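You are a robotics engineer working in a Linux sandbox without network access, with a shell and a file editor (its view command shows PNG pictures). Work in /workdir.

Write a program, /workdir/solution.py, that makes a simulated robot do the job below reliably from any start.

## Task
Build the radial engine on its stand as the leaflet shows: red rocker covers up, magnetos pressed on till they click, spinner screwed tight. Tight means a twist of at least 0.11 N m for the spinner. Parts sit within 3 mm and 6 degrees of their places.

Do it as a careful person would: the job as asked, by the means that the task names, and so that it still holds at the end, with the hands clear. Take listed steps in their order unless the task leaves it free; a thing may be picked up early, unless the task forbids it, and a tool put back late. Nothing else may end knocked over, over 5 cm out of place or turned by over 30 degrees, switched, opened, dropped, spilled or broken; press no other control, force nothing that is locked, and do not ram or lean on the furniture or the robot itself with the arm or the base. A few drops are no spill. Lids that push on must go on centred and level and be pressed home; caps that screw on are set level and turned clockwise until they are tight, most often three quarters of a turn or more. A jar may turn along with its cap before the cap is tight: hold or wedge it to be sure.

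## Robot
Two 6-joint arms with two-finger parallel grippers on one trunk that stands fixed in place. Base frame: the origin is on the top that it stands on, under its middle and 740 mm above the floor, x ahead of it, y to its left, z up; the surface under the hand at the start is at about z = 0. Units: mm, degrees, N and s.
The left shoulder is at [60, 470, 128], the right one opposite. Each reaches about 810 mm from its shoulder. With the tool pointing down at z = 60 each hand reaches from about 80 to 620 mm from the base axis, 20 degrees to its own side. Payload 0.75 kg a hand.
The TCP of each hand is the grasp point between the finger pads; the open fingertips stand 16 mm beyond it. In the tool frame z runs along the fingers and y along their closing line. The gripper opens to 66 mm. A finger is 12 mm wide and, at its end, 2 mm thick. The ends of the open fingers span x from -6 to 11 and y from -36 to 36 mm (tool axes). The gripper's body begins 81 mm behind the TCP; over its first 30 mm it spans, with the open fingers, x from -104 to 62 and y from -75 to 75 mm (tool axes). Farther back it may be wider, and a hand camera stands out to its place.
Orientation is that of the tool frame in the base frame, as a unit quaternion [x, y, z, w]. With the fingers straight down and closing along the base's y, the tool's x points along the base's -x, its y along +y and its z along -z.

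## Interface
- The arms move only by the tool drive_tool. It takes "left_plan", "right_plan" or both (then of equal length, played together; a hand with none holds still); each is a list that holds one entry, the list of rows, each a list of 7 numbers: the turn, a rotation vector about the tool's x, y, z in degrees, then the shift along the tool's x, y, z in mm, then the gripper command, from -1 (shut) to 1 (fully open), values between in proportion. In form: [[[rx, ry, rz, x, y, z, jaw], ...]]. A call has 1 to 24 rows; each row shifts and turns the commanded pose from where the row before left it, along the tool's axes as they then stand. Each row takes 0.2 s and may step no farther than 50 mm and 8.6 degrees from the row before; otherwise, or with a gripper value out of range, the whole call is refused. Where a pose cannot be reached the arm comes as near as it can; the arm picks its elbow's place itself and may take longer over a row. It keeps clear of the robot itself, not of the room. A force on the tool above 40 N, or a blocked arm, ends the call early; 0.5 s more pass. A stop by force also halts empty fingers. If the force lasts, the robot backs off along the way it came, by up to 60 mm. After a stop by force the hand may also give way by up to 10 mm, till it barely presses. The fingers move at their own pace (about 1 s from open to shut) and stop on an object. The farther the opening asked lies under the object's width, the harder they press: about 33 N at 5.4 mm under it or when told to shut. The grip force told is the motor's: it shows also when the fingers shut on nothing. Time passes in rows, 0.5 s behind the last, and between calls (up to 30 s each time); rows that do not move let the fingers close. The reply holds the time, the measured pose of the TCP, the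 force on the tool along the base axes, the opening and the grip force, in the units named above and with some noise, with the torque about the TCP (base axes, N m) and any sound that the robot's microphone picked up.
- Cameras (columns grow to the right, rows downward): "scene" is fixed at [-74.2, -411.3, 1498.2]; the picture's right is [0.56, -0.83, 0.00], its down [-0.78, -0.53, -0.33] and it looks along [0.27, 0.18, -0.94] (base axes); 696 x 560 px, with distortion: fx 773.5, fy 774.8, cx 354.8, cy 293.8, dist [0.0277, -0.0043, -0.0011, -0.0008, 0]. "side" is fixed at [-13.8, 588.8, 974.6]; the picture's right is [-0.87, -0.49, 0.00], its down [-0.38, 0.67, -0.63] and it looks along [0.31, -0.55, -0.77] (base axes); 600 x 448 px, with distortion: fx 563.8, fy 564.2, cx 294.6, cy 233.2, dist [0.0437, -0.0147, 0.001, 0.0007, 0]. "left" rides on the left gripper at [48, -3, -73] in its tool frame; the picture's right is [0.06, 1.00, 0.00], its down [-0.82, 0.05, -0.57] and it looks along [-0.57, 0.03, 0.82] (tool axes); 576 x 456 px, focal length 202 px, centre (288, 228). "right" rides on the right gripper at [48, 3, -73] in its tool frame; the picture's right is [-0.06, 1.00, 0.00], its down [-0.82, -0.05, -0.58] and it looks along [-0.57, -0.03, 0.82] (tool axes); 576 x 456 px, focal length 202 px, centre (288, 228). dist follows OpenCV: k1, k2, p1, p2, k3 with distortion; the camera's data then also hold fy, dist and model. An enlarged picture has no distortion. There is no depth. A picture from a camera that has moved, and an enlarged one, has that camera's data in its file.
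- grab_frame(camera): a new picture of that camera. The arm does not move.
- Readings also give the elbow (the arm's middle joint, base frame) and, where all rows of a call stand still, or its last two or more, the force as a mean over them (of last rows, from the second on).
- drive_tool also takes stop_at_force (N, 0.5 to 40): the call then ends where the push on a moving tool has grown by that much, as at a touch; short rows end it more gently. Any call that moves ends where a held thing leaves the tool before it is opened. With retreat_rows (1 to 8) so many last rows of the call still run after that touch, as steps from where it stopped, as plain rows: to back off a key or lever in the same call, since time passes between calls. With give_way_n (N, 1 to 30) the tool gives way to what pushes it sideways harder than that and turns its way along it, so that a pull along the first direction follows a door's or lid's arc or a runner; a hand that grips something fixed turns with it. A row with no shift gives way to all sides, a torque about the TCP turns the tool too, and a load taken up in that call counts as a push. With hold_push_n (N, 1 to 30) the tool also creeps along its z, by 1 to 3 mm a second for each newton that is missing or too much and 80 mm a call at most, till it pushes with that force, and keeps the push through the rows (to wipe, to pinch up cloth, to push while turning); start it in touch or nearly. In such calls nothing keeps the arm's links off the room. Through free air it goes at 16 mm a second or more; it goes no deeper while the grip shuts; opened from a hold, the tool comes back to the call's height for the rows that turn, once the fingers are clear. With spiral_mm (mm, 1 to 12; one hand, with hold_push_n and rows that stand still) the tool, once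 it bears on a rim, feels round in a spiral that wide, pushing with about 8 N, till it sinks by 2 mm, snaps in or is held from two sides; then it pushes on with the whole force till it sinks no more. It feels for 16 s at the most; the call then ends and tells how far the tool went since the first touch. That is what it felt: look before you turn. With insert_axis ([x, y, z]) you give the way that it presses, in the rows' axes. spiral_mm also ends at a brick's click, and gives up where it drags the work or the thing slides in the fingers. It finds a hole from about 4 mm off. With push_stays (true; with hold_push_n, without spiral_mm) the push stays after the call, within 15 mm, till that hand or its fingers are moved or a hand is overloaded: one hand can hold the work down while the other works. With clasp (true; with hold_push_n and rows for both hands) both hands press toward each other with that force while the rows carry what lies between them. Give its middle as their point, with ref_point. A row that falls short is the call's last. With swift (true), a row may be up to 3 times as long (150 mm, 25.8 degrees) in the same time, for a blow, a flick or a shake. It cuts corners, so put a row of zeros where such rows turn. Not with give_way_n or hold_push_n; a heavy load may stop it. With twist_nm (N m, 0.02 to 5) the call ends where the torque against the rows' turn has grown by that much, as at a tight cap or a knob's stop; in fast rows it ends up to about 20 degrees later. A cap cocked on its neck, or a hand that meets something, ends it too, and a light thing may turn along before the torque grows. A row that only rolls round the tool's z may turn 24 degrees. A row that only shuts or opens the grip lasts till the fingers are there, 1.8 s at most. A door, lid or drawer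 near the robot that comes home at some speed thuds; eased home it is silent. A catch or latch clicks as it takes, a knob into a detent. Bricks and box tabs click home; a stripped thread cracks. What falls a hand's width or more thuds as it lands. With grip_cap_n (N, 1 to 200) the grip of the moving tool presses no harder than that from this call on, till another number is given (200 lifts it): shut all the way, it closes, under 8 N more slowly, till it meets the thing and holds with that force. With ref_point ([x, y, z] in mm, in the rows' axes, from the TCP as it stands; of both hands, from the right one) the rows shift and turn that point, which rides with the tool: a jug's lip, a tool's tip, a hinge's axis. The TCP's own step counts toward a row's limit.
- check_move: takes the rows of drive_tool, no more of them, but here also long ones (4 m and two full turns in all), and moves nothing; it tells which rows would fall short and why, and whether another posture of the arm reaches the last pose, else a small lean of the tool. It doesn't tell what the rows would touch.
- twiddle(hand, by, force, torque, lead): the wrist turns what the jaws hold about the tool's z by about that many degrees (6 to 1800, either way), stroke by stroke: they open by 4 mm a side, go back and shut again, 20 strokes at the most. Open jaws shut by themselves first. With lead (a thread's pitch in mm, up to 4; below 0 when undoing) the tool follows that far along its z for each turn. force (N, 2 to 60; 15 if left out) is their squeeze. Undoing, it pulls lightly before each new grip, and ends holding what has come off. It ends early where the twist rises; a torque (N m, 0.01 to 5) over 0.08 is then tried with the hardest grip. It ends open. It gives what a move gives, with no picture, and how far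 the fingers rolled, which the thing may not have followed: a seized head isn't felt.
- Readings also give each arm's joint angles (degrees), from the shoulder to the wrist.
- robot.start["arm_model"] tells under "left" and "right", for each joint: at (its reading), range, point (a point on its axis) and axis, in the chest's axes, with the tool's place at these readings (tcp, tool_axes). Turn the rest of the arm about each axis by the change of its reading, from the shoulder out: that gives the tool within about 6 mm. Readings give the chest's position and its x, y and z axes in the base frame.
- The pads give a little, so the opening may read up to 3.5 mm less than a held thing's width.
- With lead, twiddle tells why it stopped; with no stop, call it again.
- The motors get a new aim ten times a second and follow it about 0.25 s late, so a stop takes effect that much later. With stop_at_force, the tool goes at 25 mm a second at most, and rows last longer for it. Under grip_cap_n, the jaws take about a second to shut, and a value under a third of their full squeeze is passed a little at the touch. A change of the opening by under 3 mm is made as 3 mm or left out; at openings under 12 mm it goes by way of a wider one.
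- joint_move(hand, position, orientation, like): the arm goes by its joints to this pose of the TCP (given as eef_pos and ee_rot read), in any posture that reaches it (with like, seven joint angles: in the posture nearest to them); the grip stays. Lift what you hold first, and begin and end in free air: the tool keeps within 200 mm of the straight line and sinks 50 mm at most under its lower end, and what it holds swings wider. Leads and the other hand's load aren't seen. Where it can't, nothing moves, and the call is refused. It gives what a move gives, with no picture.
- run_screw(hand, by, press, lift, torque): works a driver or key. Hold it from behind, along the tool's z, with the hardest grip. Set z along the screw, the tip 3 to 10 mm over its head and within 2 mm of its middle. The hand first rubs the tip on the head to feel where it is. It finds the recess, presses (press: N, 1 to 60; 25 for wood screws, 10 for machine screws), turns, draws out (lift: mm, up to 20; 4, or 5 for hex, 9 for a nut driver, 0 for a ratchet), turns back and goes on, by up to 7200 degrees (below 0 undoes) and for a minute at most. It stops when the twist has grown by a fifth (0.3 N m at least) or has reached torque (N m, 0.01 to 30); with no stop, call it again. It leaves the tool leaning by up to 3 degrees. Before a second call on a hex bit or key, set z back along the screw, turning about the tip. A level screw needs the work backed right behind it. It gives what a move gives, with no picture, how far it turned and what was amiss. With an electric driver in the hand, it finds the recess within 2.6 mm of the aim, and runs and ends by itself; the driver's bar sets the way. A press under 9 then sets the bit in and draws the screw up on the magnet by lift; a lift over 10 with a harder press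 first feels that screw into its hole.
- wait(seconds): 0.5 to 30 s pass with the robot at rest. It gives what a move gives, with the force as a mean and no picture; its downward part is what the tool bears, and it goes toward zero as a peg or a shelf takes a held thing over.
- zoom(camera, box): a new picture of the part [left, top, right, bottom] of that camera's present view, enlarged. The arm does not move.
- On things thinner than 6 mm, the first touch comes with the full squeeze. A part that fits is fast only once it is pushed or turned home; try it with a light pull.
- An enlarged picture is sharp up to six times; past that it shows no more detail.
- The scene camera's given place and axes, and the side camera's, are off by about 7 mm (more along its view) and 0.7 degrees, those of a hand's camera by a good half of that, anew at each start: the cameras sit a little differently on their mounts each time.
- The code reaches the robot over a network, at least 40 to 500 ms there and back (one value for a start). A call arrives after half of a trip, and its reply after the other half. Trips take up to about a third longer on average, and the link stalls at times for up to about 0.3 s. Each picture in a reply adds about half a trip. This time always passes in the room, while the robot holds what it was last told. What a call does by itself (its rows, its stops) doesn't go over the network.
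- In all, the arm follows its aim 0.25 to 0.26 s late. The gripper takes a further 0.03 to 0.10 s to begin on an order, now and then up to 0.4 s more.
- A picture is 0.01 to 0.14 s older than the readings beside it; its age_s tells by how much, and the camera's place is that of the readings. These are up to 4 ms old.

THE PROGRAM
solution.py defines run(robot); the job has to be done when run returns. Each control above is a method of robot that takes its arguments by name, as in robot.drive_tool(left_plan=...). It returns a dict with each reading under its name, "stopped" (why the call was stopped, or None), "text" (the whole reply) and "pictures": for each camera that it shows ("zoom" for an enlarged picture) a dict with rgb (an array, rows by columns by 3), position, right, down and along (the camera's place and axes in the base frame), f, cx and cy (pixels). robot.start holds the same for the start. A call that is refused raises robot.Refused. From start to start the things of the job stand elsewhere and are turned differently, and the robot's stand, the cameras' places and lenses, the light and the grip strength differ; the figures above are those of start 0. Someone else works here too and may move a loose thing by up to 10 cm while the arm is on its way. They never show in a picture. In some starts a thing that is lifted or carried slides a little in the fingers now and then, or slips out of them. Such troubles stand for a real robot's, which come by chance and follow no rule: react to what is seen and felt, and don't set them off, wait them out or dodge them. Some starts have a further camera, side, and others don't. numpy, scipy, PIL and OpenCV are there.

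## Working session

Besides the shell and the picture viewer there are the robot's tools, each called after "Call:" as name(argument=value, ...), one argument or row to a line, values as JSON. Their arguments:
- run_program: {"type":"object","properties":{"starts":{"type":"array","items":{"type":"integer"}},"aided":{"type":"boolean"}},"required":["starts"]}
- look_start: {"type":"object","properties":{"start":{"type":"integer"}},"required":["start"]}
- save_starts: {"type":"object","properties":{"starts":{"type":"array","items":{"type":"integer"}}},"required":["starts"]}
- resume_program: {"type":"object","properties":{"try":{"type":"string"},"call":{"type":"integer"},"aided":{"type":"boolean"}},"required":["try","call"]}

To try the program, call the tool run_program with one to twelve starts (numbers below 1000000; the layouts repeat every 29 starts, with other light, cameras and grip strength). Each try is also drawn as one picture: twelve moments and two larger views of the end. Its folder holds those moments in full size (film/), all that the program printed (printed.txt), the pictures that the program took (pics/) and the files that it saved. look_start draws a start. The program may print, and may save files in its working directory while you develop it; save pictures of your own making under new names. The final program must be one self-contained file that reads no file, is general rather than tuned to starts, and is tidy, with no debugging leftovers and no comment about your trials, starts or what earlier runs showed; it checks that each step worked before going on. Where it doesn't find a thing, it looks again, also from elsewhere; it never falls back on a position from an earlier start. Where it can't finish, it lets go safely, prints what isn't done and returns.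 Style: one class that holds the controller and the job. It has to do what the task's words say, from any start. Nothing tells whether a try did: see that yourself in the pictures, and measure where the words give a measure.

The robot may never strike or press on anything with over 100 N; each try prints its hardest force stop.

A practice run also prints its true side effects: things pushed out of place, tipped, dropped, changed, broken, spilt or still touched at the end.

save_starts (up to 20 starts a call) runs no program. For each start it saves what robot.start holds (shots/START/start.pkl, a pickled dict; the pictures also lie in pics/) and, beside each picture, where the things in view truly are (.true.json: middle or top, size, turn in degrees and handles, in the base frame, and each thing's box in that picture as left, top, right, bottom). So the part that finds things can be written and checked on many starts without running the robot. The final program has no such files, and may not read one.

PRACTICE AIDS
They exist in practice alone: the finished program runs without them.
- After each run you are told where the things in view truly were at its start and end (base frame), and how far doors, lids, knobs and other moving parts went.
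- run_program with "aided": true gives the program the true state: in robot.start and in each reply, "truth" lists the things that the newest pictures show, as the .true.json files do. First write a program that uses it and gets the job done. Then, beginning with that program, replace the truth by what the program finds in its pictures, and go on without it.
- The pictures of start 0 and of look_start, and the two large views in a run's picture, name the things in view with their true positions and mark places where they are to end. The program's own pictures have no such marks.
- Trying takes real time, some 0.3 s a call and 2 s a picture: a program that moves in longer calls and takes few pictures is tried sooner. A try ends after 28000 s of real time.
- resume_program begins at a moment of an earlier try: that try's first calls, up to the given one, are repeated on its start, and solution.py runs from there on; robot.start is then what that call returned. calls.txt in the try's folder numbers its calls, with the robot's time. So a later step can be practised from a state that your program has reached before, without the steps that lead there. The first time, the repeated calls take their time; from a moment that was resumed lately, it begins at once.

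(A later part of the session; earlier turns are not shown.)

```bash
cd /workdir; cat src/c_w_finder.py src/d_kinds.py src/e_core.py
```

```text
# ---------------------------------------------------------------- finding parts by their colours
# Colours are the logarithms of brightness, redness and blueness, less those of the table or mat around.

CELL = 2.0
GRID = np.stack(np.meshgrid(np.arange(0, 600, CELL), np.arange(-720, 380, CELL), indexing="ij"), -1)
CLEAR_ROWS = 190
COLOURS = {
    "ground": ((0.03, 0, 0), (0.11, 0.04, 0.07)),
    "silver": ((-0.25, -0.01, 0.04), (0.15, 0.03, 0.06)),
    "grey": ((-0.42, -0.06, 0.1), (0.2, 0.03, 0.06)),
    "black": ((-1.2, 0, 0), (0.33, 0.07, 0.1)),
    "red": ((-0.55, 0.8, 0), (0.35, 0.27, 0.1)),
    "blue": ((-0.45, -0.26, 0.34), (0.25, 0.07, 0.09)),
    "brown": ((-0.64, 0.43, -0.29), (0.25, 0.11, 0.09)),
    "gold": ((-0.65, 0.2, -0.7), (0.35, 0.1, 0.3)),
}


def circles(radii, z, sides=8):
    return lathe([(r, z) for r in radii], 0, sides)


def top_view(pictures, camera, height):
    """The colours that the pictures of one camera show on a level plane; NaN where they show nothing."""
    local = moved(inverse(camera), np.dstack([GRID, np.full(GRID.shape[:2], height)]))
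    view = np.full(local.shape, np.nan, np.float32)
    for picture in pictures:
        pixels = project(picture, np.dstack([local[..., :2], local[..., 2].clip(1)])).astype(np.float32)
        seen = ((pixels >= -0.5) & (pixels <= np.array(picture["rgb"].shape[1::-1]) - 0.5)).all(2)
        smooth = cv2.GaussianBlur(picture["rgb"].astype(np.float32), (0, 0), picture["f"] / 400)
        view[seen] = np.log(cv2.remap(smooth, pixels, None, cv2.INTER_LINEAR, borderMode=cv2.BORDER_REPLICATE) + 8)[seen]
    return view @ np.float32([[1 / 3, 1, 0], [1 / 3, -1, -1], [1 / 3, 0, 1]])


def colour_maps(pictures, camera):
    """Gives a function that tells, for a height over the mats, how well each cell matches each colour."""
    coarse = top_view(pictures, camera, MAT_TOP)[::6, ::6]
    coarse = np.where(np.isnan(coarse), np.nanmedian(coarse, axis=(0, 1)), coarse)
    ground = cv2.resize(median_filter(coarse, (19, 19, 1)), GRID.shape[1::-1])

    @functools.cache
    def at_height(height):
        view = top_view(pictures, camera, MAT_TOP + height) - ground
        likes = {name: np.exp(-0.5 * (((view - np.float32(mean)) / np.float32(width)) ** 2).sum(2))
                 for name, (mean, width) in COLOURS.items()}
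        return {name: np.nan_to_num(like / (sum(likes.values()) + 0.01)) for name, like in likes.items()}

    return at_height


def mark_scores(maps, marks, headings):
    """For each cell, how well a part's marks show there at the best of these headings, and that heading.
    A mark is some points at one height with the colours that they have or, after a "not", do not have."""
    def shown(share, points):
        cells = np.round(points[:, :2] / CELL).astype(int) + pad
        return sum(share[i:i + GRID.shape[0], j:j + GRID.shape[1]] for i, j in cells) / len(cells)

    pad, shares = 60, []
    for words, points in marks:
        share = sum(maps(points[0, 2])[word] for word in words.split() if word != "not")
        shares.append(np.pad(1 - share if words.startswith("not") else share, pad))
    scores = np.array([np.prod([shown(share, spun(points, angle)) for share, (_, points) in zip(shares, marks)], axis=0)
                       for angle in headings])
    return scores.max(0), np.array(headings)[scores.argmax(0)]


# ---------------------------------------------------------------- the parts, and how they are held

PAD = np.array([3.5, 0, 12])
DOWN = turn("y", 180)
ROUND = range(0, 360, 15)


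def hold(point, yaw, tilt, roll=0):
    """The tool's pose with its pads at a point. At yaw 0 the camera is on the side of -x, and a tilt lowers it."""
    return shift(*point) @ turn("z", yaw) @ turn("y", -tilt) @ turn("x", roll) @ DOWN @ shift(*-PAD)


def upright_holds(height, yaws=(0,), tilts=(0, 8, -8, 16, -16, -24, 24, -32)):
    return [(hold((0, 0, height), yaw, tilt), abs(tilt) / 10) for yaw in yaws for tilt in tilts]


def kind(solids, size_doubt, width=0, holds=(), round_=True, least_score=0.2, pitch=0):
    return Record(solids=solids, size_doubt=size_doubt, width=width, holds=holds, round=round_, least_score=least_score, pitch=pitch)


KINDS = {
    "stand": kind(stand_solids, 0.001, round_=False, least_score=0.12),
    "ring": kind(ring_solids, 0.002, 14, [(hold((0, side * 66, 7.5), 0, 0, -side * roll), roll / 10)
                                          for side in (-1, 1) for roll in (10, 14, 18)]),
    "drum": kind(drum_solids, 0.003, 22, upright_holds(19)),
    "cylinder": kind(cylinder_solids, 0.003, 27, [(hold((-4, 0, 11), yaw, tilt), cost) for yaw, tilt, cost in (
        (0, -18, 0), (0, -24, 0.3), (180, 8, 1), (180, 14, 1.5))], False),
    "cover": kind(cover_solids, 0.002, 58, upright_holds(15, (90, 270), (0, -8, 8)), False),
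    "magneto": kind(magneto_solids, 0.004, 16, upright_holds(15)),
    "planet": kind(planet_solids, 0.004, 15, upright_holds(7), pitch=360 / 16),
    "sun": kind(sun_solids, 0.004, 16, upright_holds(18), pitch=360 / 19),
    "nose": kind(nose_solids, 0.003, 58, upright_holds(8)),
    "propeller": kind(propeller_solids, 0.004, 30, upright_holds(8, (0, 180)), False),
    "spinner": kind(spinner_solids, 0.005, 30, [(hold((-PAD[0], 0, 8), 0, 0), 0)]),
}


# How each kind shows from above. The kinds are sought in this order, the plainest last.
MARKS = {
    "stand": [("black", circles([54], 8, 16)), ("grey black", circles([12, 26], 40)), ("not black", circles([96], 0, 12)),
              ("gold brown", block([-16, -8, 0, 8, 16], [-50], [8]))],
    "ring": [("brown", circles([66], 12, 24)), ("not brown", circles([52, 80], 12, 12))],
    "drum": [("gold", circles([14, 18], 8)), ("ground silver", circles([34], 8))],
    "cylinder": [("red", block([18, 22, 26], [-7.5, 7.5], [28])), ("black", block([-22, -16, -10, -4], [-9, 9], [20])),
                 ("not red black", block([-20, 0, 20], [-24, 24], [12])), ("not red", block([-20, -10, 0, 40], [-7.5, 7.5], [28]))],
    "propeller": [("brown", block(range(-84, 85, 8), [0], [12])), ("not brown", block(range(-80, 81, 20), [-24, 24], [12])),
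                  ("gold", block([-106, -102, 102, 106], [0], [8]))],
    "nose": [("blue", circles([12, 20], 16)), ("not blue", circles([42], 12)), ("ground silver", circles([46], 8))],
    "cover": [("grey", circles([12, 24, 32], 12)), ("ground silver", circles([58], 8, 12)),
              ("grey silver", np.vstack([spun(block([41, 45], [-4, 4], [8]), a) for a in DOWELS])),
              ("not grey", np.vstack([spun(block([44], [-4, 4], [8]), a) for a in NOTCHES]))],
    "spinner": [("red", circles([3, 7, 10], 16)), ("ground silver", circles([28], 12))],
    "sun": [("gold", circles([4, 7], 12)), ("not gold", circles([20], 12)), ("ground", circles([24], 12))],
    "magneto": [("black", circles([2, 5], 16)), ("ground", circles([26], 12))],
    "planet": [("silver grey", circles([2, 5], 8)), ("ground", circles([17, 22], 8))],
}
COUNTS = {"cylinder": 7, "magneto": 2, "planet": 3}


def gate(top, depth=3.0, aside=(0, 0), push=4.0):
    """A narrow place on the way down to a seat: it begins at the height top, and is passed best with this offset."""
    return Record(top=top, passed=top - depth, aside=aside, push=push)


def seat_on(base, pose, *gates, spins=ROUND, point=(0, 0, 0), push=4.0):
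    """Where a part belongs, in the axes of base, and by what angles it may lie turned. Its point must be in line."""
    return Record(base=base, pose=pose, gates=gates, spins=spins, point=np.array(point), push=push)


def hand_solids(opening):
    """The room that a hand takes up, in the tool's axes: its fingers, its body and its camera."""
    fingers = [corners + [0, side * opening / 2, 0] for side in (-1, 1) for corners, _ in finger_solids(side)]
    camera = moved(shift(48, 0, -73) @ turn("y", -35), block([-22, 22], [-25, 25], [-30, 2]))
    return fingers + [block([-104, 62], [-75, 75], [-81, -200]), block([-30, 30], [-30, 30], [-75, -81]), camera]


class Stuck(Exception):
    """A step cannot be finished."""


class Lost(Stuck):
    """A part is not where it was thought to be."""

# ---------------------------------------------------------------- the robot and the job

JOINTS = [0, 1, 3, 4, 5, 6]
FRICTION = np.array([0.13, 0.7, 0.4, 0.2, 0.22, 0.15])
SCATTER = np.array([0.05, 0.1, 0.1, 0.1, 0.1, 0.12])
OFFSETS, SAG, MOUNT, WANDER = (slice(k, k + 6) for k in (0, 6, 12, 18))
WANDER_SPREAD = spread(0.35, 0.35, 0.1, 0.1)
LEAST_STEP = np.r_[0.2, 0.2, 0.6, np.radians([0.2, 0.2, 0.3])]
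HOVER = 55
TIGHT = 0.13


class EngineBuilder:
    def __init__(self, robot):
        self.robot, self.reply = robot, robot.start
        self.state, self.doubt = np.zeros(0), np.zeros((0, 0))
        self.shapes = {kind: make_shape(entry.solids()) for kind, entry in KINDS.items()}
        self.finger_shapes = [make_shape(finger_solids(side)) for side in (-1, 1)]
        self.open_hand = make_shape([(corners + [0, 33 * side, 0], tone)
                                     for side in (-1, 1) for corners, tone in finger_solids(side)])
        self.right, self.left = self.make_arm("right"), self.make_arm("left")
        self.parts, self.stand, self.area = [], None, None
        self.vacant, self.mirages, self.clicked = [], [], False

    # ------------------------------------------------------------ kinematics

    def make_arm(self, name):
        model, chest = self.reply["arm_model"][name], np.array(self.reply["chest position"])
        side = 1 if name == "right" else -1
        across, along = np.array([-0.0603 * side, 0.9982, 0]), np.array([-0.5735, -0.0347 * side, 0.8184])
        axes = np.array(model["axis"])[JOINTS]
        arm = Record(name=name, side=side, zero=np.array(model["at"])[JOINTS], limits=np.array(model["range"])[JOINTS],
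                     axes=axes / np.linalg.norm(axes, axis=1)[:, None], pivots=np.array(model["point"])[JOINTS] + chest,
                     tool=frame(squared_up(model["tool_axes"]), model["tcp"] + chest),
                     mount=frame(squared_up([across, np.cross(along, across), along]), (47.8, 2.9 * side, -72.3)),
                     lag=np.c_[np.zeros(6), FRICTION], lag_doubt=np.array([np.diag([0.3, 0.25 * f]) ** 2 for f in FRICTION]),
                     ways=np.zeros(6), opening=66.0, held=None)
        arm.slots = self.new_slots(np.diag(np.r_[[0.7, 1.2, 1.5, 2, 2, 2], [0, 0.8, 0.8, 1, 1, 0], 2.5, 2.5, 4,
                                                 np.radians([0.35] * 3), np.sqrt(WANDER_SPREAD.diagonal())]) ** 2)
        self.read_joints(arm)
        arm.aim, arm.aim_joints, arm.last_look = self.forward(arm, arm.joints)[0], arm.joints, arm.joints
        return arm

    def forward(self, arm, joints):
        """The tool's pose as it would read at these joint angles, and its Jacobian for each degree."""
        pose, axes, pivots = np.eye(4), np.empty((6, 3)), np.empty((6, 3))
        for k in range(6):
            axes[k], pivots[k] = pose[:3, :3] @ arm.axes[k], moved(pose, arm.pivots[k])
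            rotation = cv2.Rodrigues(arm.axes[k] * np.radians(joints[k] - arm.zero[k]))[0]
            pose = pose @ frame(rotation, arm.pivots[k] - rotation @ arm.pivots[k])
        pose = pose @ arm.tool
        return pose, np.radians(np.c_[np.cross(axes, pose[:3, 3] - pivots), axes].T)

    def solve(self, arm, goal, joints, pose_at=None):
        """The joint angles near these that bring the tool to goal, or None."""
        for _ in range(25):
            pose, jacobian = self.forward(arm, joints)
            if pose_at:
                pose = pose_at(arm, joints)
            miss = np.r_[goal[:3, 3] - pose[:3, 3], Rotation.from_matrix(goal[:3, :3] @ pose[:3, :3].T).as_rotvec()]
            step = np.linalg.lstsq(jacobian, miss, rcond=None)[0]
            joints = joints + step * min(1, 20 / (np.abs(step).max() + 1e-9))
            if np.abs(step).max() < 0.003:
                return joints
        return None

    def read_joints(self, arm):
        pose = frame(Rotation.from_quat(self.reply[arm.name + "_ee_rot"]).as_matrix(), self.reply[arm.name + "_eef_pos"])
        told = np.array(self.reply[arm.name + "_joint angles"])[JOINTS]
        solved = self.solve(arm, pose, told)
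        arm.joints = told if solved is None else solved

    def posture(self, arm, goal):
        """Joint angles, elbow up, that truly bring the tool to goal; None if there are none within the limits."""
        wrist = moved(goal, [0, 0, -200]) - arm.pivots[1]
        if np.linalg.norm(wrist) > 597:
            return None
        waist = np.degrees(np.arctan2(wrist[1], wrist[0]))
        seed = np.array([waist, 15, 85, 0, 80, wrapped(waist - heading(goal) + 180)])
        joints = self.solve(arm, goal, seed, self.tool_pose)
        if joints is None:
            return None
        joints[5] = wrapped(joints[5])
        return joints if ((joints > arm.limits[:, 0] + 2) & (joints < arm.limits[:, 1] - 2)).all() else None

    # ------------------------------------------------------------ the filter

    def new_slots(self, covariance):
        slots = len(self.state) + np.arange(len(covariance))
        self.state = np.r_[self.state, np.zeros(len(covariance))]
        self.doubt = np.pad(self.doubt, (0, len(covariance)))
        self.doubt[np.ix_(slots, slots)] = covariance
        return slots

    def tool_pose(self, arm, joints=None, state=None):
        """Where the tool truly is: the joints have offsets, sag under their load and wander a little."""
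        joints = arm.joints if joints is None else joints
        errors = (self.state if state is None else state)[arm.slots]
        load = np.degrees(self.forward(arm, joints)[1][2]) / 500
        return self.forward(arm, joints + errors[OFFSETS] + errors[SAG] * load)[0] @ twist(errors[WANDER])

    def camera_pose(self, arm, state=None):
        state = self.state if state is None else state
        return self.tool_pose(arm, state=state) @ arm.mount @ twist(state[arm.slots][MOUNT])

    def own_pose(self, part, state=None):
        """A part's pose in the axes of what bears it: the room, a tool or the stand."""
        return part.anchor @ twist((self.state if state is None else state)[part.slots])

    def pose(self, part, state=None):
        own = self.own_pose(part, state)
        if part.bearer is None:
            return own
        return (self.pose(part.bearer, state) if part.bearer is self.stand else self.tool_pose(part.bearer, state=state)) @ own

    def new_part(self, kind, pose, covariance):
        part = Record(kind=kind, traits=KINDS[kind], shape=self.shapes[kind], slots=self.new_slots(covariance), bearer=None, anchor=pose)
        self.parts.append(part)
        return part

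    def put(self, part, bearer, pose, covariance):
        """Forgets what was known of a part's place, and starts anew from this."""
        part.bearer, part.anchor = bearer, pose
        self.state[part.slots] = self.doubt[part.slots] = self.doubt[:, part.slots] = 0
        self.doubt[np.ix_(part.slots, part.slots)] = covariance

    def play(self, part, across, along, tilt, spin):
        """A spread for this part. The spin of a smooth round one is of no account."""
        return spread(across, along, tilt, 0.01 if part.traits.round and not part.traits.pitch else spin)

    def loosen(self, part, covariance):
        self.doubt[np.ix_(part.slots, part.slots)] += covariance

    def let_wander(self, arm):
        kept = np.exp(-np.abs(arm.joints - arm.last_look).sum() / 25)
        slots, arm.last_look = arm.slots[WANDER], arm.joints
        self.state[slots] *= kept
        self.doubt[slots] *= kept
        self.doubt[:, slots] *= kept
        self.doubt[np.ix_(slots, slots)] += (1 - kept ** 2) * WANDER_SPREAD

    def sensitivity(self, seen_at, slots, state):
        """How the twist of the pose seen_at(state) changes with these slots of the state."""
        back, gains = inverse(seen_at(state)), np.zeros((6, len(state)))
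        for slot in slots:
            nudged = state.copy()
            nudged[slot] += 1e-4
            gains[:, slot] = untwist(back @ seen_at(nudged)) * 1e4
        return gains

    def absorb(self, seen_at, slots, seen, rest, noise):
        """The iterated Kalman update for one fitted pose."""
        state = self.state
        for _ in range(3):
            gains = self.sensitivity(seen_at, slots, state)
            surprise = rest - untwist(inverse(seen) @ seen_at(state)) + gains @ (state - self.state)
            gain = self.doubt @ gains.T @ np.linalg.inv(gains @ self.doubt @ gains.T + noise)
            state = self.state + gain @ surprise
        doubt = self.doubt - gain @ gains @ self.doubt
        self.state, self.doubt = state, (doubt + doubt.T) / 2

    # ------------------------------------------------------------ looking with a hand's camera

    def zoom_on(self, arm, points):
        """An enlarged picture of the hand's camera that holds these points of the room."""
        whole = self.robot.start["pictures"][arm.name]
        size = np.array(whole["rgb"].shape[1::-1])
        local = moved(inverse(self.camera_pose(arm)), points)
        pixels = project(whole, local[local[:, 2] > 20]).clip(0, size)
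        low, high = np.percentile(pixels, (0.5, 99.5), axis=0)
        half = size / 2 * np.clip(((high - low) / size).max(), 1 / 6, 1)
        centre = np.clip((low + high) / 2, half, size - half)
        box = [int(round(v)) for v in np.r_[centre - half, centre + half]]
        return dict(self.robot.zoom(camera=arm.name, box=box)["pictures"]["zoom"])

    def bodies(self, arm, first):
        view = inverse(self.camera_pose(arm))
        tool, half = view @ self.tool_pose(arm), self.reply[arm.name + "_grip_width"] / 2
        fingers = [(shape, tool @ shift(y=side * half)) for shape, side in zip(self.finger_shapes, (-1, 1))]
        return [(part.shape, view @ self.pose(part)) for part in [first] + [p for p in self.parts if p is not first]] + fingers

    def measure(self, arm, part, picture):
        """Fits a part to a picture, as expected and as if it had been displaced. A match goes into the filter."""
        def seen_at(state):
            return inverse(self.camera_pose(arm, state)) @ self.pose(part, state)

        slots = np.r_[arm.slots, part.slots, self.stand.slots if part.bearer is self.stand else []].astype(int)
        expected, bodies = seen_at(self.state), self.bodies(arm, part)
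        ray = (inverse(expected)[:3, 3] - part.shape.middle) * part.traits.size_doubt
        floor = spread(0.08, 0.08, 0.06, 0.06)
        floor[:3, :3] += np.outer(ray, ray)
        gains = self.sensitivity(seen_at, slots, self.state)
        prior = gains @ self.doubt @ gains.T + floor
        displaced = self.play(part, *((6, 0.3, 0.3, 6) if part.bearer is None else (2, 4, 5, 5)))
        fit, other = fit_shape(picture, bodies, prior), fit_shape(picture, bodies, prior + displaced)
        if fit is None or other is None or max(fit.score, other.score) < part.traits.least_score:
            return False
        if other.score > fit.score + 0.025:
            fit = other
            self.loosen(part, displaced)
        self.absorb(seen_at, slots, expected @ twist(fit.twist), fit.rest, fit.doubt + floor)
        return True

    def look(self, arm, parts, margin=4.0):
        """Measures these parts in one picture. Tells for each whether it was there."""
        self.let_wander(arm)
        points = np.vstack([moved(self.pose(part), part.shape.points[::8]) for part in parts])
        picture = self.zoom_on(arm, np.vstack([points + margin * way for way in block([-1, 1], [-1, 1], [0])]))
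        return [self.measure(arm, part, picture) for part in parts]

    def calibrate_camera(self, arm):
        """Finds how the camera sits on the hand, from the open fingers."""
        def seen_at(state):
            return inverse(arm.mount @ twist(state[arm.slots][MOUNT]))

        tips = moved(self.tool_pose(arm), block([-20, 30], [-55, 55], [-10, 25]))
        picture, slots = self.zoom_on(arm, tips), arm.slots[MOUNT]
        gains = self.sensitivity(seen_at, slots, self.state)
        fit = fit_shape(picture, [(self.open_hand, seen_at(self.state))], gains @ self.doubt @ gains.T)
        if fit and fit.score > 0.3:
            self.absorb(seen_at, slots, seen_at(self.state) @ twist(fit.twist), fit.rest, fit.doubt + spread(0.3, 0.3, 0.2, 0.2))

    # ------------------------------------------------------------ moving

    def take_reply(self, reply):
        self.reply = reply
        self.clicked |= any(word in str(reply.get("heard")) for word in ("snap", "click"))
        for arm in (self.right, self.left):
            self.read_joints(arm)
        return not reply["stopped"]

    def drive(self, arm, poses, **options):
        """Plays these commanded poses, one a row. False if the call was stopped."""
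        rows = []
        for pose in poses:
            step = untwist(inverse(arm.aim) @ pose)
            rows.append([float(v) for v in np.r_[np.degrees(step[3:]), step[:3], arm.opening / 33 - 1]])
            arm.aim = pose
        for first in range(0, len(rows), 24):
            if not self.take_reply(self.robot.drive_tool(**{arm.name + "_plan": [rows[first:first + 24]]}, **options)):
                self.reset_aim(arm)
                self.check_grip(arm)
                return False
        self.check_grip(arm)
        return True

    def check_grip(self, arm):
        if arm.held and self.reply[arm.name + "_grip_width"] < arm.held.traits.width / 2:
            raise Lost(f"the {arm.held.kind} slipped out of the fingers")

    def reset_aim(self, arm):
        arm.aim, arm.aim_joints, arm.ways = self.forward(arm, arm.joints)[0], arm.joints, np.zeros(6)

    def renew_aim(self, arm):
        """Tells the arm outright the pose that the rows are reckoned from; a push leaves that a little uncertain."""
        self.take_reply(self.robot.joint_move(hand=arm.name, position=list(arm.aim[:3, 3]), like=self.reply[arm.name + "_joint angles"],
                                              orientation=list(Rotation.from_matrix(arm.aim[:3, :3]).as_quat())))

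    def rows_to(self, arm, start, end, pace):
        """Commanded poses from one set of joint angles to another: straight for the TCP, turning as the joints do."""
        first, last = self.forward(arm, start)[0], self.forward(arm, end)[0]
        way = last[:3, 3] - first[:3, 3]
        samples = [self.forward(arm, start + (end - start) * share)[0] for share in np.linspace(0, 1, 9)]
        steps = np.degrees([untwist(inverse(a) @ b)[3:] for a, b in zip(samples, samples[1:])])
        count = int(np.ceil(max(np.linalg.norm(way) / pace, np.linalg.norm(steps, axis=1).max() * 8 / 7.5, 1)))
        return [frame(self.forward(arm, start + (end - start) * share)[0][:3, :3], first[:3, 3] + way * share)
                for share in np.arange(1, count + 1) / count]

    def move_joints(self, arm, targets, pace, free):
        """Moves through these joint angles, leading each joint by what its load and its friction hold back."""
        poses, joints = [], arm.joints
        for target in targets:
            ways = np.sign(target - joints) * (np.abs(target - joints) > 0.02)
            aimed = target + arm.lag[:, 0] + ways * arm.lag[:, 1]
            poses += self.rows_to(arm, arm.aim_joints, aimed, pace)
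            joints, arm.aim_joints, arm.ways = target, aimed, ways
        start = arm.joints
        if not self.drive(arm, poses):
            raise Stuck("a move was cut short: " + self.reply["stopped"])
        travel = np.abs(arm.joints - start)[:5].sum()
        arm.lag_doubt += np.outer(SCATTER, [0.5, 0.12])[:, None] ** 2 * np.eye(2) * (0.5 + travel / 2)
        for k in np.nonzero(ways)[0] if free else []:
            row = np.array([1, ways[k]])
            gain = arm.lag_doubt[k] @ row / (row @ arm.lag_doubt[k] @ row + SCATTER[k] ** 2)
            arm.lag[k] += gain * np.clip(joints[k] - arm.joints[k], -0.8, 0.8)
            arm.lag_doubt[k] -= np.outer(gain, row @ arm.lag_doubt[k])
        arm.lag[:, 1] = arm.lag[:, 1].clip(0.3 * FRICTION, 2.5 * FRICTION)

    def go(self, arm, *goals, pace=30.0, free=True):
        """Moves the tool through these true poses. Through free air, that also shows how its joints lag."""
        targets = [arm.joints]
        for goal in goals:
            near = np.abs(untwist(inverse(self.tool_pose(arm, targets[-1])) @ goal) / [60, 60, 60, 0.2, 0.2, 0.2]).max() < 1
            targets.append(self.solve(arm, goal, targets[-1], self.tool_pose) if near else self.posture(arm, goal))
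            if targets[-1] is None:
                raise Stuck("a pose is out of reach")
        self.move_joints(arm, targets[1:], pace, free)

    def miss(self, arm, goal, point):
        """The shift that a point riding with the tool lacks of where goal would have it, and the turn that is lacking."""
        pose = self.tool_pose(arm)
        return np.r_[moved(goal, point) - moved(pose, point), Rotation.from_matrix(goal[:3, :3] @ pose[:3, :3].T).as_rotvec()]

    def steer(self, arm, step, point):
        """Shifts a point riding with the tool, and turns the tool, a little. A joint turns back only where that is worth it."""
        pose, jacobian = self.forward(arm, arm.joints)
        jacobian[:3] += np.cross(jacobian[3:].T, pose[:3, :3] @ point).T
        turns = np.linalg.solve(jacobian, step)
        moving = (turns * arm.ways > 0) | (np.linalg.norm(jacobian * turns / LEAST_STEP[:, None], axis=0) > 1)
        aimed = arm.aim_joints + moving * (turns + (np.sign(turns) - arm.ways) * 0.75 * arm.lag[:, 1])
        poses = self.rows_to(arm, arm.aim_joints, aimed, 4)
        arm.aim_joints, arm.ways = aimed, np.where(moving, np.sign(turns), arm.ways)
        return self.drive(arm, poses)

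    def lower(self, arm, goal, point, height, stride, slack=0.0, push=4.0):
        """Steers a point riding with the tool down to this height over where goal has it, heeding no sideways miss
        within slack. False where it is blocked: there the aim has run ahead by push mm."""
        ahead, miss = 0.0, self.miss(arm, goal, point)
        while -miss[2] > height + 0.5:
            drop = min(stride, max(-miss[2] - height, 1.5)) if ahead < 2.5 else 1.5
            aside = miss[:2] * max(0, 1 - slack / np.linalg.norm(miss[:2]))
            if ahead > push or not self.steer(arm, np.r_[0.6 * aside, -drop, 0.5 * miss[3:]], point):
                return False
            before, miss = miss, self.miss(arm, goal, point)
            sunk = miss[2] - before[2]
            ahead = max(0.0, ahead + drop - 1.1 * sunk)
        return True

    def press(self, arm, force, **options):
        """Lets the arm push straight down with this force, then rest."""
        lower = self.solve(arm, shift(z=-10) @ self.tool_pose(arm), arm.joints, self.tool_pose)
        way = (inverse(self.forward(arm, arm.joints)[0]) @ self.forward(arm, lower)[0])[:3, 3]
        self.drive(arm, [arm.aim] * 3, hold_push_n=force, insert_axis=list(way / np.linalg.norm(way)), **options)
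        self.reset_aim(arm)

    def set_jaws(self, arm, opening):
        """Lets the arm rest where it is, then works the fingers, which then hold nothing that is known."""
        self.move_joints(arm, [arm.joints], 20, False)
        arm.opening, arm.held = float(np.clip(opening, 0, 66)), None
        self.drive(arm, [arm.aim])
```

```bash
cd /workdir; cat src/f_plan.py src/g_job.py
```

```text
    # ------------------------------------------------------------ choosing a hold

    def obstacles(self, place, without):
        """Points on the other parts and on the robot's own feet and trunk, near a place."""
        foot = lathe([(105, 10)] + [(70, z) for z in range(30, 200, 15)])
        points = np.vstack([moved(self.pose(part), part.shape.cloud) for part in self.parts if part is not without]
                           + [foot + [*arm.pivots[0][:2], 0] for arm in (self.left, self.right)]
                           + [lathe([(30, z) for z in range(0, 300, 15)])])
        return points[np.hypot(*(points[:, :2] - place[:2, 3]).T) < 230]

    def hand_cost(self, tool, solids, points):
        """Grows as the hand comes near other things or stands out beyond the place of work; infinite where it would hit."""
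        local, gap = moved(inverse(tool), points), 12.0
        for corners, faces in solids:
            near = local[((local > corners.min(0) - gap) & (local < corners.max(0) + gap)).all(1)]
            if len(near):
                gap = min(gap, (near @ faces[:, :3].T + faces[:, 3]).max(1).min())
        x, y, z = moved(tool, np.vstack([corners for corners, _ in solids])).T
        beyond = np.array([(x - z / 2).max() - self.area.front, self.area.right - y.min()]).clip(0)
        return np.inf if gap < 0.5 else 5 / (gap + 0.5) + ((beyond / 10) ** 2).sum()

    def reaches(self, arm, tool, headroom):
        return all(self.posture(arm, shift(z=height) @ tool) is not None for height in (0, headroom))

    def best_spin(self, arm, place, grip, spins, solids, points, headroom):
        """The cost and the angle of the best way to turn a hold about the upright axis of a place."""
        tools = {spin: place @ turn("z", spin) @ grip for spin in spins}
        for cost, spin in sorted((self.hand_cost(tool, solids, points), spin) for spin, tool in tools.items()):
            if cost < np.inf and self.reaches(arm, tools[spin], headroom):
                return cost, spin
        return np.inf, 0

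    def plan(self, arm, part, here, seat):
        """The best hold to take a part with from here and bring it to a seat, and the seat turned to suit; or None."""
        there, best = self.seat_pose(seat), None
        ends = [(place, spins, [(c, ConvexHull(c).equations) for c in hand_solids(min(66, part.traits.width + spare))],
                 self.obstacles(place, part), headroom)
                for place, spins, spare, headroom in ((here, ROUND if part.traits.round else [0], 14, HOVER),
                                                      (there, seat.spins, 7, seat.gates[0].top + 22))]
        for grip, cost in part.traits.holds:
            (taking, spin), (setting, seat_spin) = (self.best_spin(arm, end[0], grip, *end[1:]) for end in ends)
            if cost + taking + setting < (best.cost if best else np.inf):
                best = Record(cost=cost + taking + setting, grip=turn("z", spin) @ grip,
                              seat=Record(**{**vars(seat), "pose": seat.pose @ turn("z", seat_spin - spin)}))
        return best

    def seat_pose(self, seat):
        return seat.pose if seat.base is None else self.pose(seat.base) @ seat.pose

    # ------------------------------------------------------------ travelling

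    def hang(self, arm, tool):
        """How far the fingers, or what they hold, reach below the TCP."""
        points = moved(self.own_pose(arm.held), arm.held.shape.corners) if arm.held else np.zeros((0, 3))
        return -(np.vstack([points, block([-6, 11], [-36, 36], [16])]) @ tool[2, :3]).min()

    def aloft(self, arm, tool, level):
        """A pose over this one that clears the level; drawn toward the shoulder where the arm needs that."""
        raised = shift(z=max(0, level + self.hang(arm, tool) - tool[2, 3])) @ tool
        inward = np.r_[arm.pivots[0][:2] - tool[:2, 3], 0]
        for distance in range(0, 200, 15):
            pose = shift(*inward / np.linalg.norm(inward) * distance) @ raised
            if self.posture(arm, pose) is not None:
                return pose
        raise Stuck("a way is out of reach")

    def travel(self, arm, goal):
        """Takes the tool to goal, over the engine if that is near the way."""
        start = self.tool_pose(arm)
        way = np.linspace(start[:2, 3], goal[:2, 3], 30)
        level = 60 if self.stand and np.hypot(*(way - self.pose(self.stand)[:2, 3]).T).min() > 230 else SHAFT_TOP + 25
        self.go(arm, self.aloft(arm, start, level), self.aloft(arm, goal, level), goal)

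    def park(self, arm):
        self.travel(arm, shift(290, -420 * arm.side, 260) @ DOWN)

    # ------------------------------------------------------------ searching

    def overview(self, arm, x, y, yaw):
        """Brings a hand's camera high over a place, or as near as it can come, and maps the colours below."""
        tool = self.aloft(arm, shift(x, y, 400) @ turn("z", yaw) @ turn("y", 3) @ DOWN @ shift(-48, 0, 73), 0)
        if arm is self.left:
            self.park(self.right)
        self.travel(arm, tool)
        self.let_wander(arm)
        width = self.robot.start["pictures"][arm.name]["rgb"].shape[1]
        pictures = [self.robot.zoom(camera=arm.name, box=[left, 0, left + width // 2, CLEAR_ROWS])["pictures"]["zoom"]
                    for left in (0, width // 2)]
        maps = colour_maps(pictures, self.camera_pose(arm))
        if arm is self.left:
            self.park(arm)
        return maps

    def free_cells(self, kind):
        """The cells where another part of this kind could lie: not on known things, nor where one was sought in vain."""
        taken = np.zeros(GRID.shape[:2], np.uint8)
        for part in self.parts:
            cells = np.round((moved(self.pose(part), part.shape.cloud)[:, :2] - GRID[0, 0]) / CELL).astype(int)
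            taken[tuple(cells.clip(0, np.array(taken.shape) - 1).T)] = 1
        free = cv2.distanceTransform(1 - taken, cv2.DIST_L2, 3) * CELL > 12
        discs = [(arm.pivots[0], 125) for arm in (self.left, self.right)] + [(at, 12) for sought, at in self.mirages if sought == kind]
        for centre, radius in discs + ([(self.pose(self.stand)[:, 3], 90)] if self.stand else []):
            free &= np.linalg.norm(GRID - centre[:2], axis=2) > radius
        return free & (GRID[..., 0] < 520)

    def search(self, wanted, views, near, radius, height=(MAT_TOP, 0.3)):
        """Looks from these places for so many parts of each kind round near, lying at this height, give or take."""
        maps = [self.overview(*view) for view in views]
        weight = 1 / (1 + (np.linalg.norm(GRID - near, axis=2) / radius) ** 6)
        found = []
        for kind in filter(wanted.get, MARKS):
            headings = [0] if KINDS[kind].round else range(0, 180, 4) if kind == "propeller" else range(0, 360, 8)
            scores, angles = np.array([mark_scores(view, MARKS[kind], headings) for view in maps]).transpose(1, 0, 2, 3)
            best = cv2.GaussianBlur(scores.max(0), (0, 0), 0.8) * weight
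            for _ in range(wanted[kind]):
                left = best * self.free_cells(kind)
                i, j = np.unravel_index(left.argmax(), left.shape)
                if left[i, j] > 0.15:
                    pose = shift(*GRID[i, j], height[0]) @ turn("z", angles[scores[:, i, j].argmax(), i, j])
                    found.append(self.new_part(kind, pose, np.zeros((6, 6))))
                    self.loosen(found[-1], self.play(found[-1], 5, height[1], height[1] / 2, 8))
        return found

    def find_stand(self):
        """Finds the stand, and looks at it from several sides to learn the errors of the right arm."""
        arm = self.right
        for x, y in ((300, -220), (380, -260), (230, -200), (300, -400)):
            for stand in self.search({"stand": 1}, [(arm, x, y, 0)], (x, y), 400, (0, 0.3)):
                self.loosen(stand, spread(30, 0, 0, 8))
                self.stand = stand
                if self.look(arm, [stand], 25)[0] and all(self.look_at_stand(*view) for view in ((0, 0, 45), (70, 0, 30), (-40, 15, 25))):
                    return
                self.parts, self.stand = [], None
        raise Stuck("the stand is not to be found")

    def look_at_stand(self, yaw, tilt, clearance):
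        above = shift(*self.pose(self.stand)[:2, 3], SHAFT_TOP + clearance + 16) @ turn("z", yaw) @ turn("y", -tilt) @ DOWN
        self.go(self.right, self.aloft(self.right, above, 0))
        return self.look(self.right, [self.stand], 12)[0]

    def find_parts(self):
        x, y = self.pose(self.stand)[:2, 3]
        views = [(self.right, x + ahead, y + aside, 0) for ahead, aside in ((-110, 100), (20, 60), (20, -240), (-110, -240))]
        self.search({kind: COUNTS.get(kind, 1) for kind in MARKS if kind != "stand"}, views, (x, y), 520)
        places = np.array([self.pose(part)[:2, 3] for part in self.parts])
        self.area = Record(front=places[:, 0].max() + 25, right=min(places[:, 1].min() - 15, self.right.pivots[0][1] - 125))

    def loose_part(self, kind, last_place):
        """The nearest part of this kind that is still to be fitted. If none is known, it is sought, more widely each time."""
        (x, y), right, left = last_place, self.right, self.left
        for views, radius in (([(right, x, y, 0)], 160), ([(right, x + 60, y, 90), (right, x - 80, y, 0)], 300),
                              ([(right, 240, -100, 0), (right, 380, -280, 0), (right, 300, -460, 0), (left, 300, 150, 0)], 700), (None, 0)):
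            known = [part for part in self.parts if part.kind == kind and part.bearer is None]
            if known:
                return min(known, key=lambda part: np.linalg.norm(self.pose(part)[:2, 3] - right.pivots[0][:2]))
            if views:
                self.search({kind: 1}, views, last_place, radius, (MAT_TOP / 2, 4))
        raise Stuck(f"no {kind} is to be found")

    # ------------------------------------------------------------ taking and setting down

    def pick(self, arm, part, grip):
        arm.opening = min(66, part.traits.width + 14)
        self.travel(arm, shift(z=HOVER) @ self.pose(part) @ grip)
        for height, margin in ((HOVER, 14), (22, 4)):
            if height < HOVER:
                self.go(arm, shift(z=height) @ self.pose(part) @ grip, pace=15)
            if not self.look(arm, [part], margin)[0]:
                raise Lost(f"the {part.kind} is not where it was")
        self.lower(arm, self.pose(part) @ grip, PAD, 0, 6)
        self.set_jaws(arm, 0)
        if abs(self.reply[arm.name + "_grip_width"] - part.traits.width + 1) > 4:
            raise Lost(f"the fingers did not take the {part.kind} well")
        place = self.pose(part)
        self.put(part, arm, inverse(self.tool_pose(arm)) @ place, self.play(part, 1, 0.7, 1.5, 2))
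        arm.held = part
        self.go(arm, shift(z=25) @ self.tool_pose(arm), pace=10)
        self.look(arm, [part])
        if part.kind == "cylinder" and abs(place[2, 3] - MAT_TOP) < 2:
            self.vacant.append(shift(*place[:2, 3], MAT_TOP))

    def over_seat(self, part, seat, offset):
        """The tool's pose that has the held part this far from its seat, in the seat's axes."""
        return self.seat_pose(seat) @ shift(*offset) @ inverse(self.own_pose(part))

    def offset(self, part, seat):
        return moved(inverse(self.seat_pose(seat)) @ self.pose(part), seat.point) - seat.point

    def set_down(self, arm, part, seat):
        self.travel(arm, self.over_seat(part, seat, (0, 0, 20)))
        self.look(arm, [part])
        self.lower(arm, self.over_seat(part, seat, (0, 0, 0)), self.own_pose(part)[:3, 3], -8, 3, push=3)
        pose = self.pose(part)
        self.set_jaws(arm, part.traits.width + 14)
        self.put(part, None, shift(*pose[:2, 3], seat.pose[2, 3]) @ turn("z", heading(pose)), self.play(part, 5, 0.3, 0.2, 4))
        self.go(arm, shift(z=HOVER) @ self.tool_pose(arm), pace=12, free=False)

    def has_room(self, part, pose):
        return KDTree(self.obstacles(pose, part)).query(moved(pose, part.shape.cloud))[0].min() > 10

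    def pass_on(self, part, seat):
        """The left hand lays a part where the right one can take it."""
        shoulders = np.array([self.left.pivots[0], self.right.pivots[0]])[:, :2]
        for spot in sorted(self.vacant, key=lambda spot: np.linalg.norm(shoulders - spot[:2, 3], axis=1).max()):
            plan = self.plan(self.left, part, self.pose(part), seat_on(None, spot, gate(10)))
            if plan and self.has_room(part, plan.seat.pose) and self.plan(self.right, part, plan.seat.pose, seat):
                self.park(self.right)
                self.pick(self.left, part, plan.grip)
                self.set_down(self.left, part, plan.seat)
                self.park(self.left)
                return
        raise Stuck(f"the {part.kind} is out of reach")

    # ------------------------------------------------------------ fitting a part to the engine

    def look_at_engine(self, arm):
        """Measures the stand, and the topmost of the large parts on its shaft."""
        self.loosen(self.stand, spread(0.4, 0.01, 0.01, 0.25))
        fitted = {part.kind: part for part in self.parts if part.bearer is self.stand}
        topmost = [fitted[kind] for kind in ("propeller", "nose", "cover") if kind in fitted][:1]
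        return any(self.look(arm, [self.stand] + topmost))

    def sink(self, arm, part, seat, height, stride, aside=None, push=4.0):
        """Lowers the held part to a height over its seat; it may find its own way unless an offset is given."""
        goal = self.over_seat(part, seat, (*(aside or (0, 0)), 0))
        return self.lower(arm, goal, moved(self.own_pose(part), seat.point), height, stride, 0 if aside else 0.5, push)

    def slide_on(self, arm, part, seat):
        """Takes the held part through the gates of its seat, feeling for the way where it is blocked. True once it is home."""
        for _ in range(4):
            if (all((gate is seat.gates[0] or self.sink(arm, part, seat, gate.top + 3, 7))
                    and self.sink(arm, part, seat, gate.passed, 2.2, gate.aside, gate.push) for gate in seat.gates)
                    and self.sink(arm, part, seat, 4, 5)):
                self.sink(arm, part, seat, -0.3, 2.5, push=seat.push)
            height = self.offset(part, seat)[2]
            if height < 1.5 or self.clicked:
                return True
            self.press(arm, 5, spiral_mm=2)
            self.look(arm, [part])
            if self.offset(part, seat)[2] > height - 1:
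                break
        return self.offset(part, seat)[2] < 2.2

    def insert(self, arm, part, seat):
        first = seat.gates[0]
        self.travel(arm, self.over_seat(part, seat, (*first.aside, first.top + 20)))
        for _ in range(4):
            self.go(arm, self.over_seat(part, seat, (*first.aside, first.top + 12)), pace=5)
            self.loosen(part, self.play(part, 0.3, 0.3, 0.5, 0.5))
            self.look(arm, [part])
            self.look_at_engine(arm)
            self.clicked = False
            if self.slide_on(arm, part, seat):
                return
            self.go(arm, shift(z=first.top + 20 - self.offset(part, seat)[2]) @ self.tool_pose(arm), pace=5, free=False)
            self.renew_aim(arm)
        raise Stuck(f"the {part.kind} does not go on")

    def press_till_click(self, arm):
        for force in (15, 24, 30):
            if not self.clicked:
                self.press(arm, force)
        if not self.clicked:
            raise Stuck("the magneto does not click")

    def release(self, arm, part, seat):
        """Lets go of a part on its seat. True if it is then seen to sit there."""
        self.set_jaws(arm, part.traits.width + 7)
        self.put(part, self.stand, inverse(self.pose(self.stand)) @ self.seat_pose(seat), self.play(part, 0.5, 1, 1, 2))
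        self.go(arm, shift(z=20) @ self.tool_pose(arm), pace=8, free=False)
        self.renew_aim(arm)
        self.look_at_engine(arm)
        seen = self.look(arm, [part])[0]
        error = inverse(self.seat_pose(seat)) @ self.pose(part)
        return seen and np.linalg.norm(self.offset(part, seat)) < 2.5 and lean(error) < 5

    # ------------------------------------------------------------ the spinner

    def wind(self, arm):
        """Rolls the wrist clockwise, slowly where the twist rises, as far as it goes. True once the spinner is tight."""
        careful, strained = 0, 0
        while arm.joints[5] < 150 or (careful and arm.joints[5] < 168):
            poses = [arm.aim @ turn("z", angle) for angle in ((2.5,) if careful else (8, 16, 24))]
            ran = self.drive(arm, poses, **({} if careful else {"twist_nm": 0.1}))
            arm.aim_joints = self.solve(arm, arm.aim, arm.joints)
            self.twists.append(self.reply[arm.name + "_wrist_torque"][2])
            rise = self.twists[-1] - np.median(self.twists)
            strained = strained + 1 if rise > TIGHT else 0
            if strained >= 3 or (strained == 2 and rise > 2 * TIGHT):
                return True
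            careful = 8 if not ran or rise > TIGHT / 2 else max(0, careful - 1)
        return False

    def screw_on(self, arm, part, seat):
        """Turns the spinner, which stands on its thread, stroke by stroke till it is tight."""
        self.twists = []
        for _ in range(7):
            self.release(arm, part, seat)
            arm.opening = part.traits.width + 14
            self.move_joints(arm, [np.r_[arm.joints[:5], -165]], 20, True)
            self.look_at_engine(arm)
            centre = self.seat_pose(seat)[:3, 3] + [0, 0, 0.5]
            self.lower(arm, shift(*centre) @ turn("z", heading(self.tool_pose(arm)) + 180) @ part.traits.holds[0][0], PAD, 0, 4)
            self.set_jaws(arm, 0)
            if self.wind(arm):
                self.release(arm, part, seat)
                return
        raise Stuck("the spinner does not come tight")

    # ------------------------------------------------------------ the job

    def steps(self):
        """The leaflet: each kind of part with its seat."""
        def on_shaft(height, *gates, hollow=0, spins=ROUND):
            top = SHAFT_TOP - height - hollow
            return seat_on(stand, shift(z=height), gate(top, min(18, top - 3)), *gates, spins=spins)

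        stand = self.stand
        yield "ring", seat_on(stand, shift(z=34.2), gate(7))
        yield "drum", on_shaft(46)
        for angle in NOTCHES:
            yield "cylinder", seat_on(stand, turn("z", angle) @ shift(58, 0, 48), gate(20, 1.3, (1.4, 0)), gate(15.8, 3.5, (-0.6, 0), 6),
                                      spins=[0], point=(-22, 0, 6))
        yield "cover", on_shaft(69.3, gate(15, 4, None, 6), spins=[0])
        cover = next(part for part in self.parts if part.kind == "cover" and part.bearer is stand)
        for angle in DOWELS:
            yield "magneto", seat_on(stand, turn("z", angle) @ shift(DOWEL_RADIUS, 0, 81), gate(12), push=12)
        for angle in PINS:
            yield "planet", seat_on(cover, turn("z", angle) @ shift(PIN_RADIUS, 0, 19), gate(12))
        yield "sun", on_shaft(88, gate(12, aside=None))
        yield "nose", on_shaft(88, gate(12, aside=None), hollow=23.7)
        yield "propeller", on_shaft(120, spins=(0, 180))
        yield "spinner", seat_on(stand, shift(z=140.5), gate(9.5, 5))

    def fit(self, part, seat):
        arm = self.right
        plan = self.plan(arm, part, self.pose(part), seat)
        if plan is None:
            self.pass_on(part, seat)
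            plan = self.plan(arm, part, self.pose(part), seat)
        self.pick(arm, part, plan.grip)
        self.insert(arm, part, plan.seat)
        if part.kind == "magneto":
            self.press_till_click(arm)
        if part.kind == "spinner":
            self.screw_on(arm, part, plan.seat)
        elif not self.release(arm, part, plan.seat) and part.kind != "magneto":
            self.put(part, None, self.pose(part), self.play(part, 1, 1, 1, 2))
            raise Stuck(f"the {part.kind} does not sit well")

    def do_step(self, kind, seat):
        place = self.pose(self.stand)[:2, 3]
        for attempt in range(5):
            part = self.loose_part(kind, place)
            try:
                return self.fit(part, seat)
            except Lost as trouble:
                print(trouble)
                place = self.pose(part)[:2, 3]
                self.parts = [other for other in self.parts if other is not part]
                for arm in (self.right, self.left):
                    if arm.held or arm.opening == 0:
                        self.set_jaws(arm, part.traits.width + 14)
                self.park(self.left)
        raise Stuck(f"the {kind} could not be fitted")

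    def prepare(self):
        for arm in (self.right, self.left):
            self.calibrate_camera(arm)
        self.park(self.left)
        self.find_stand()
        self.find_parts()
```

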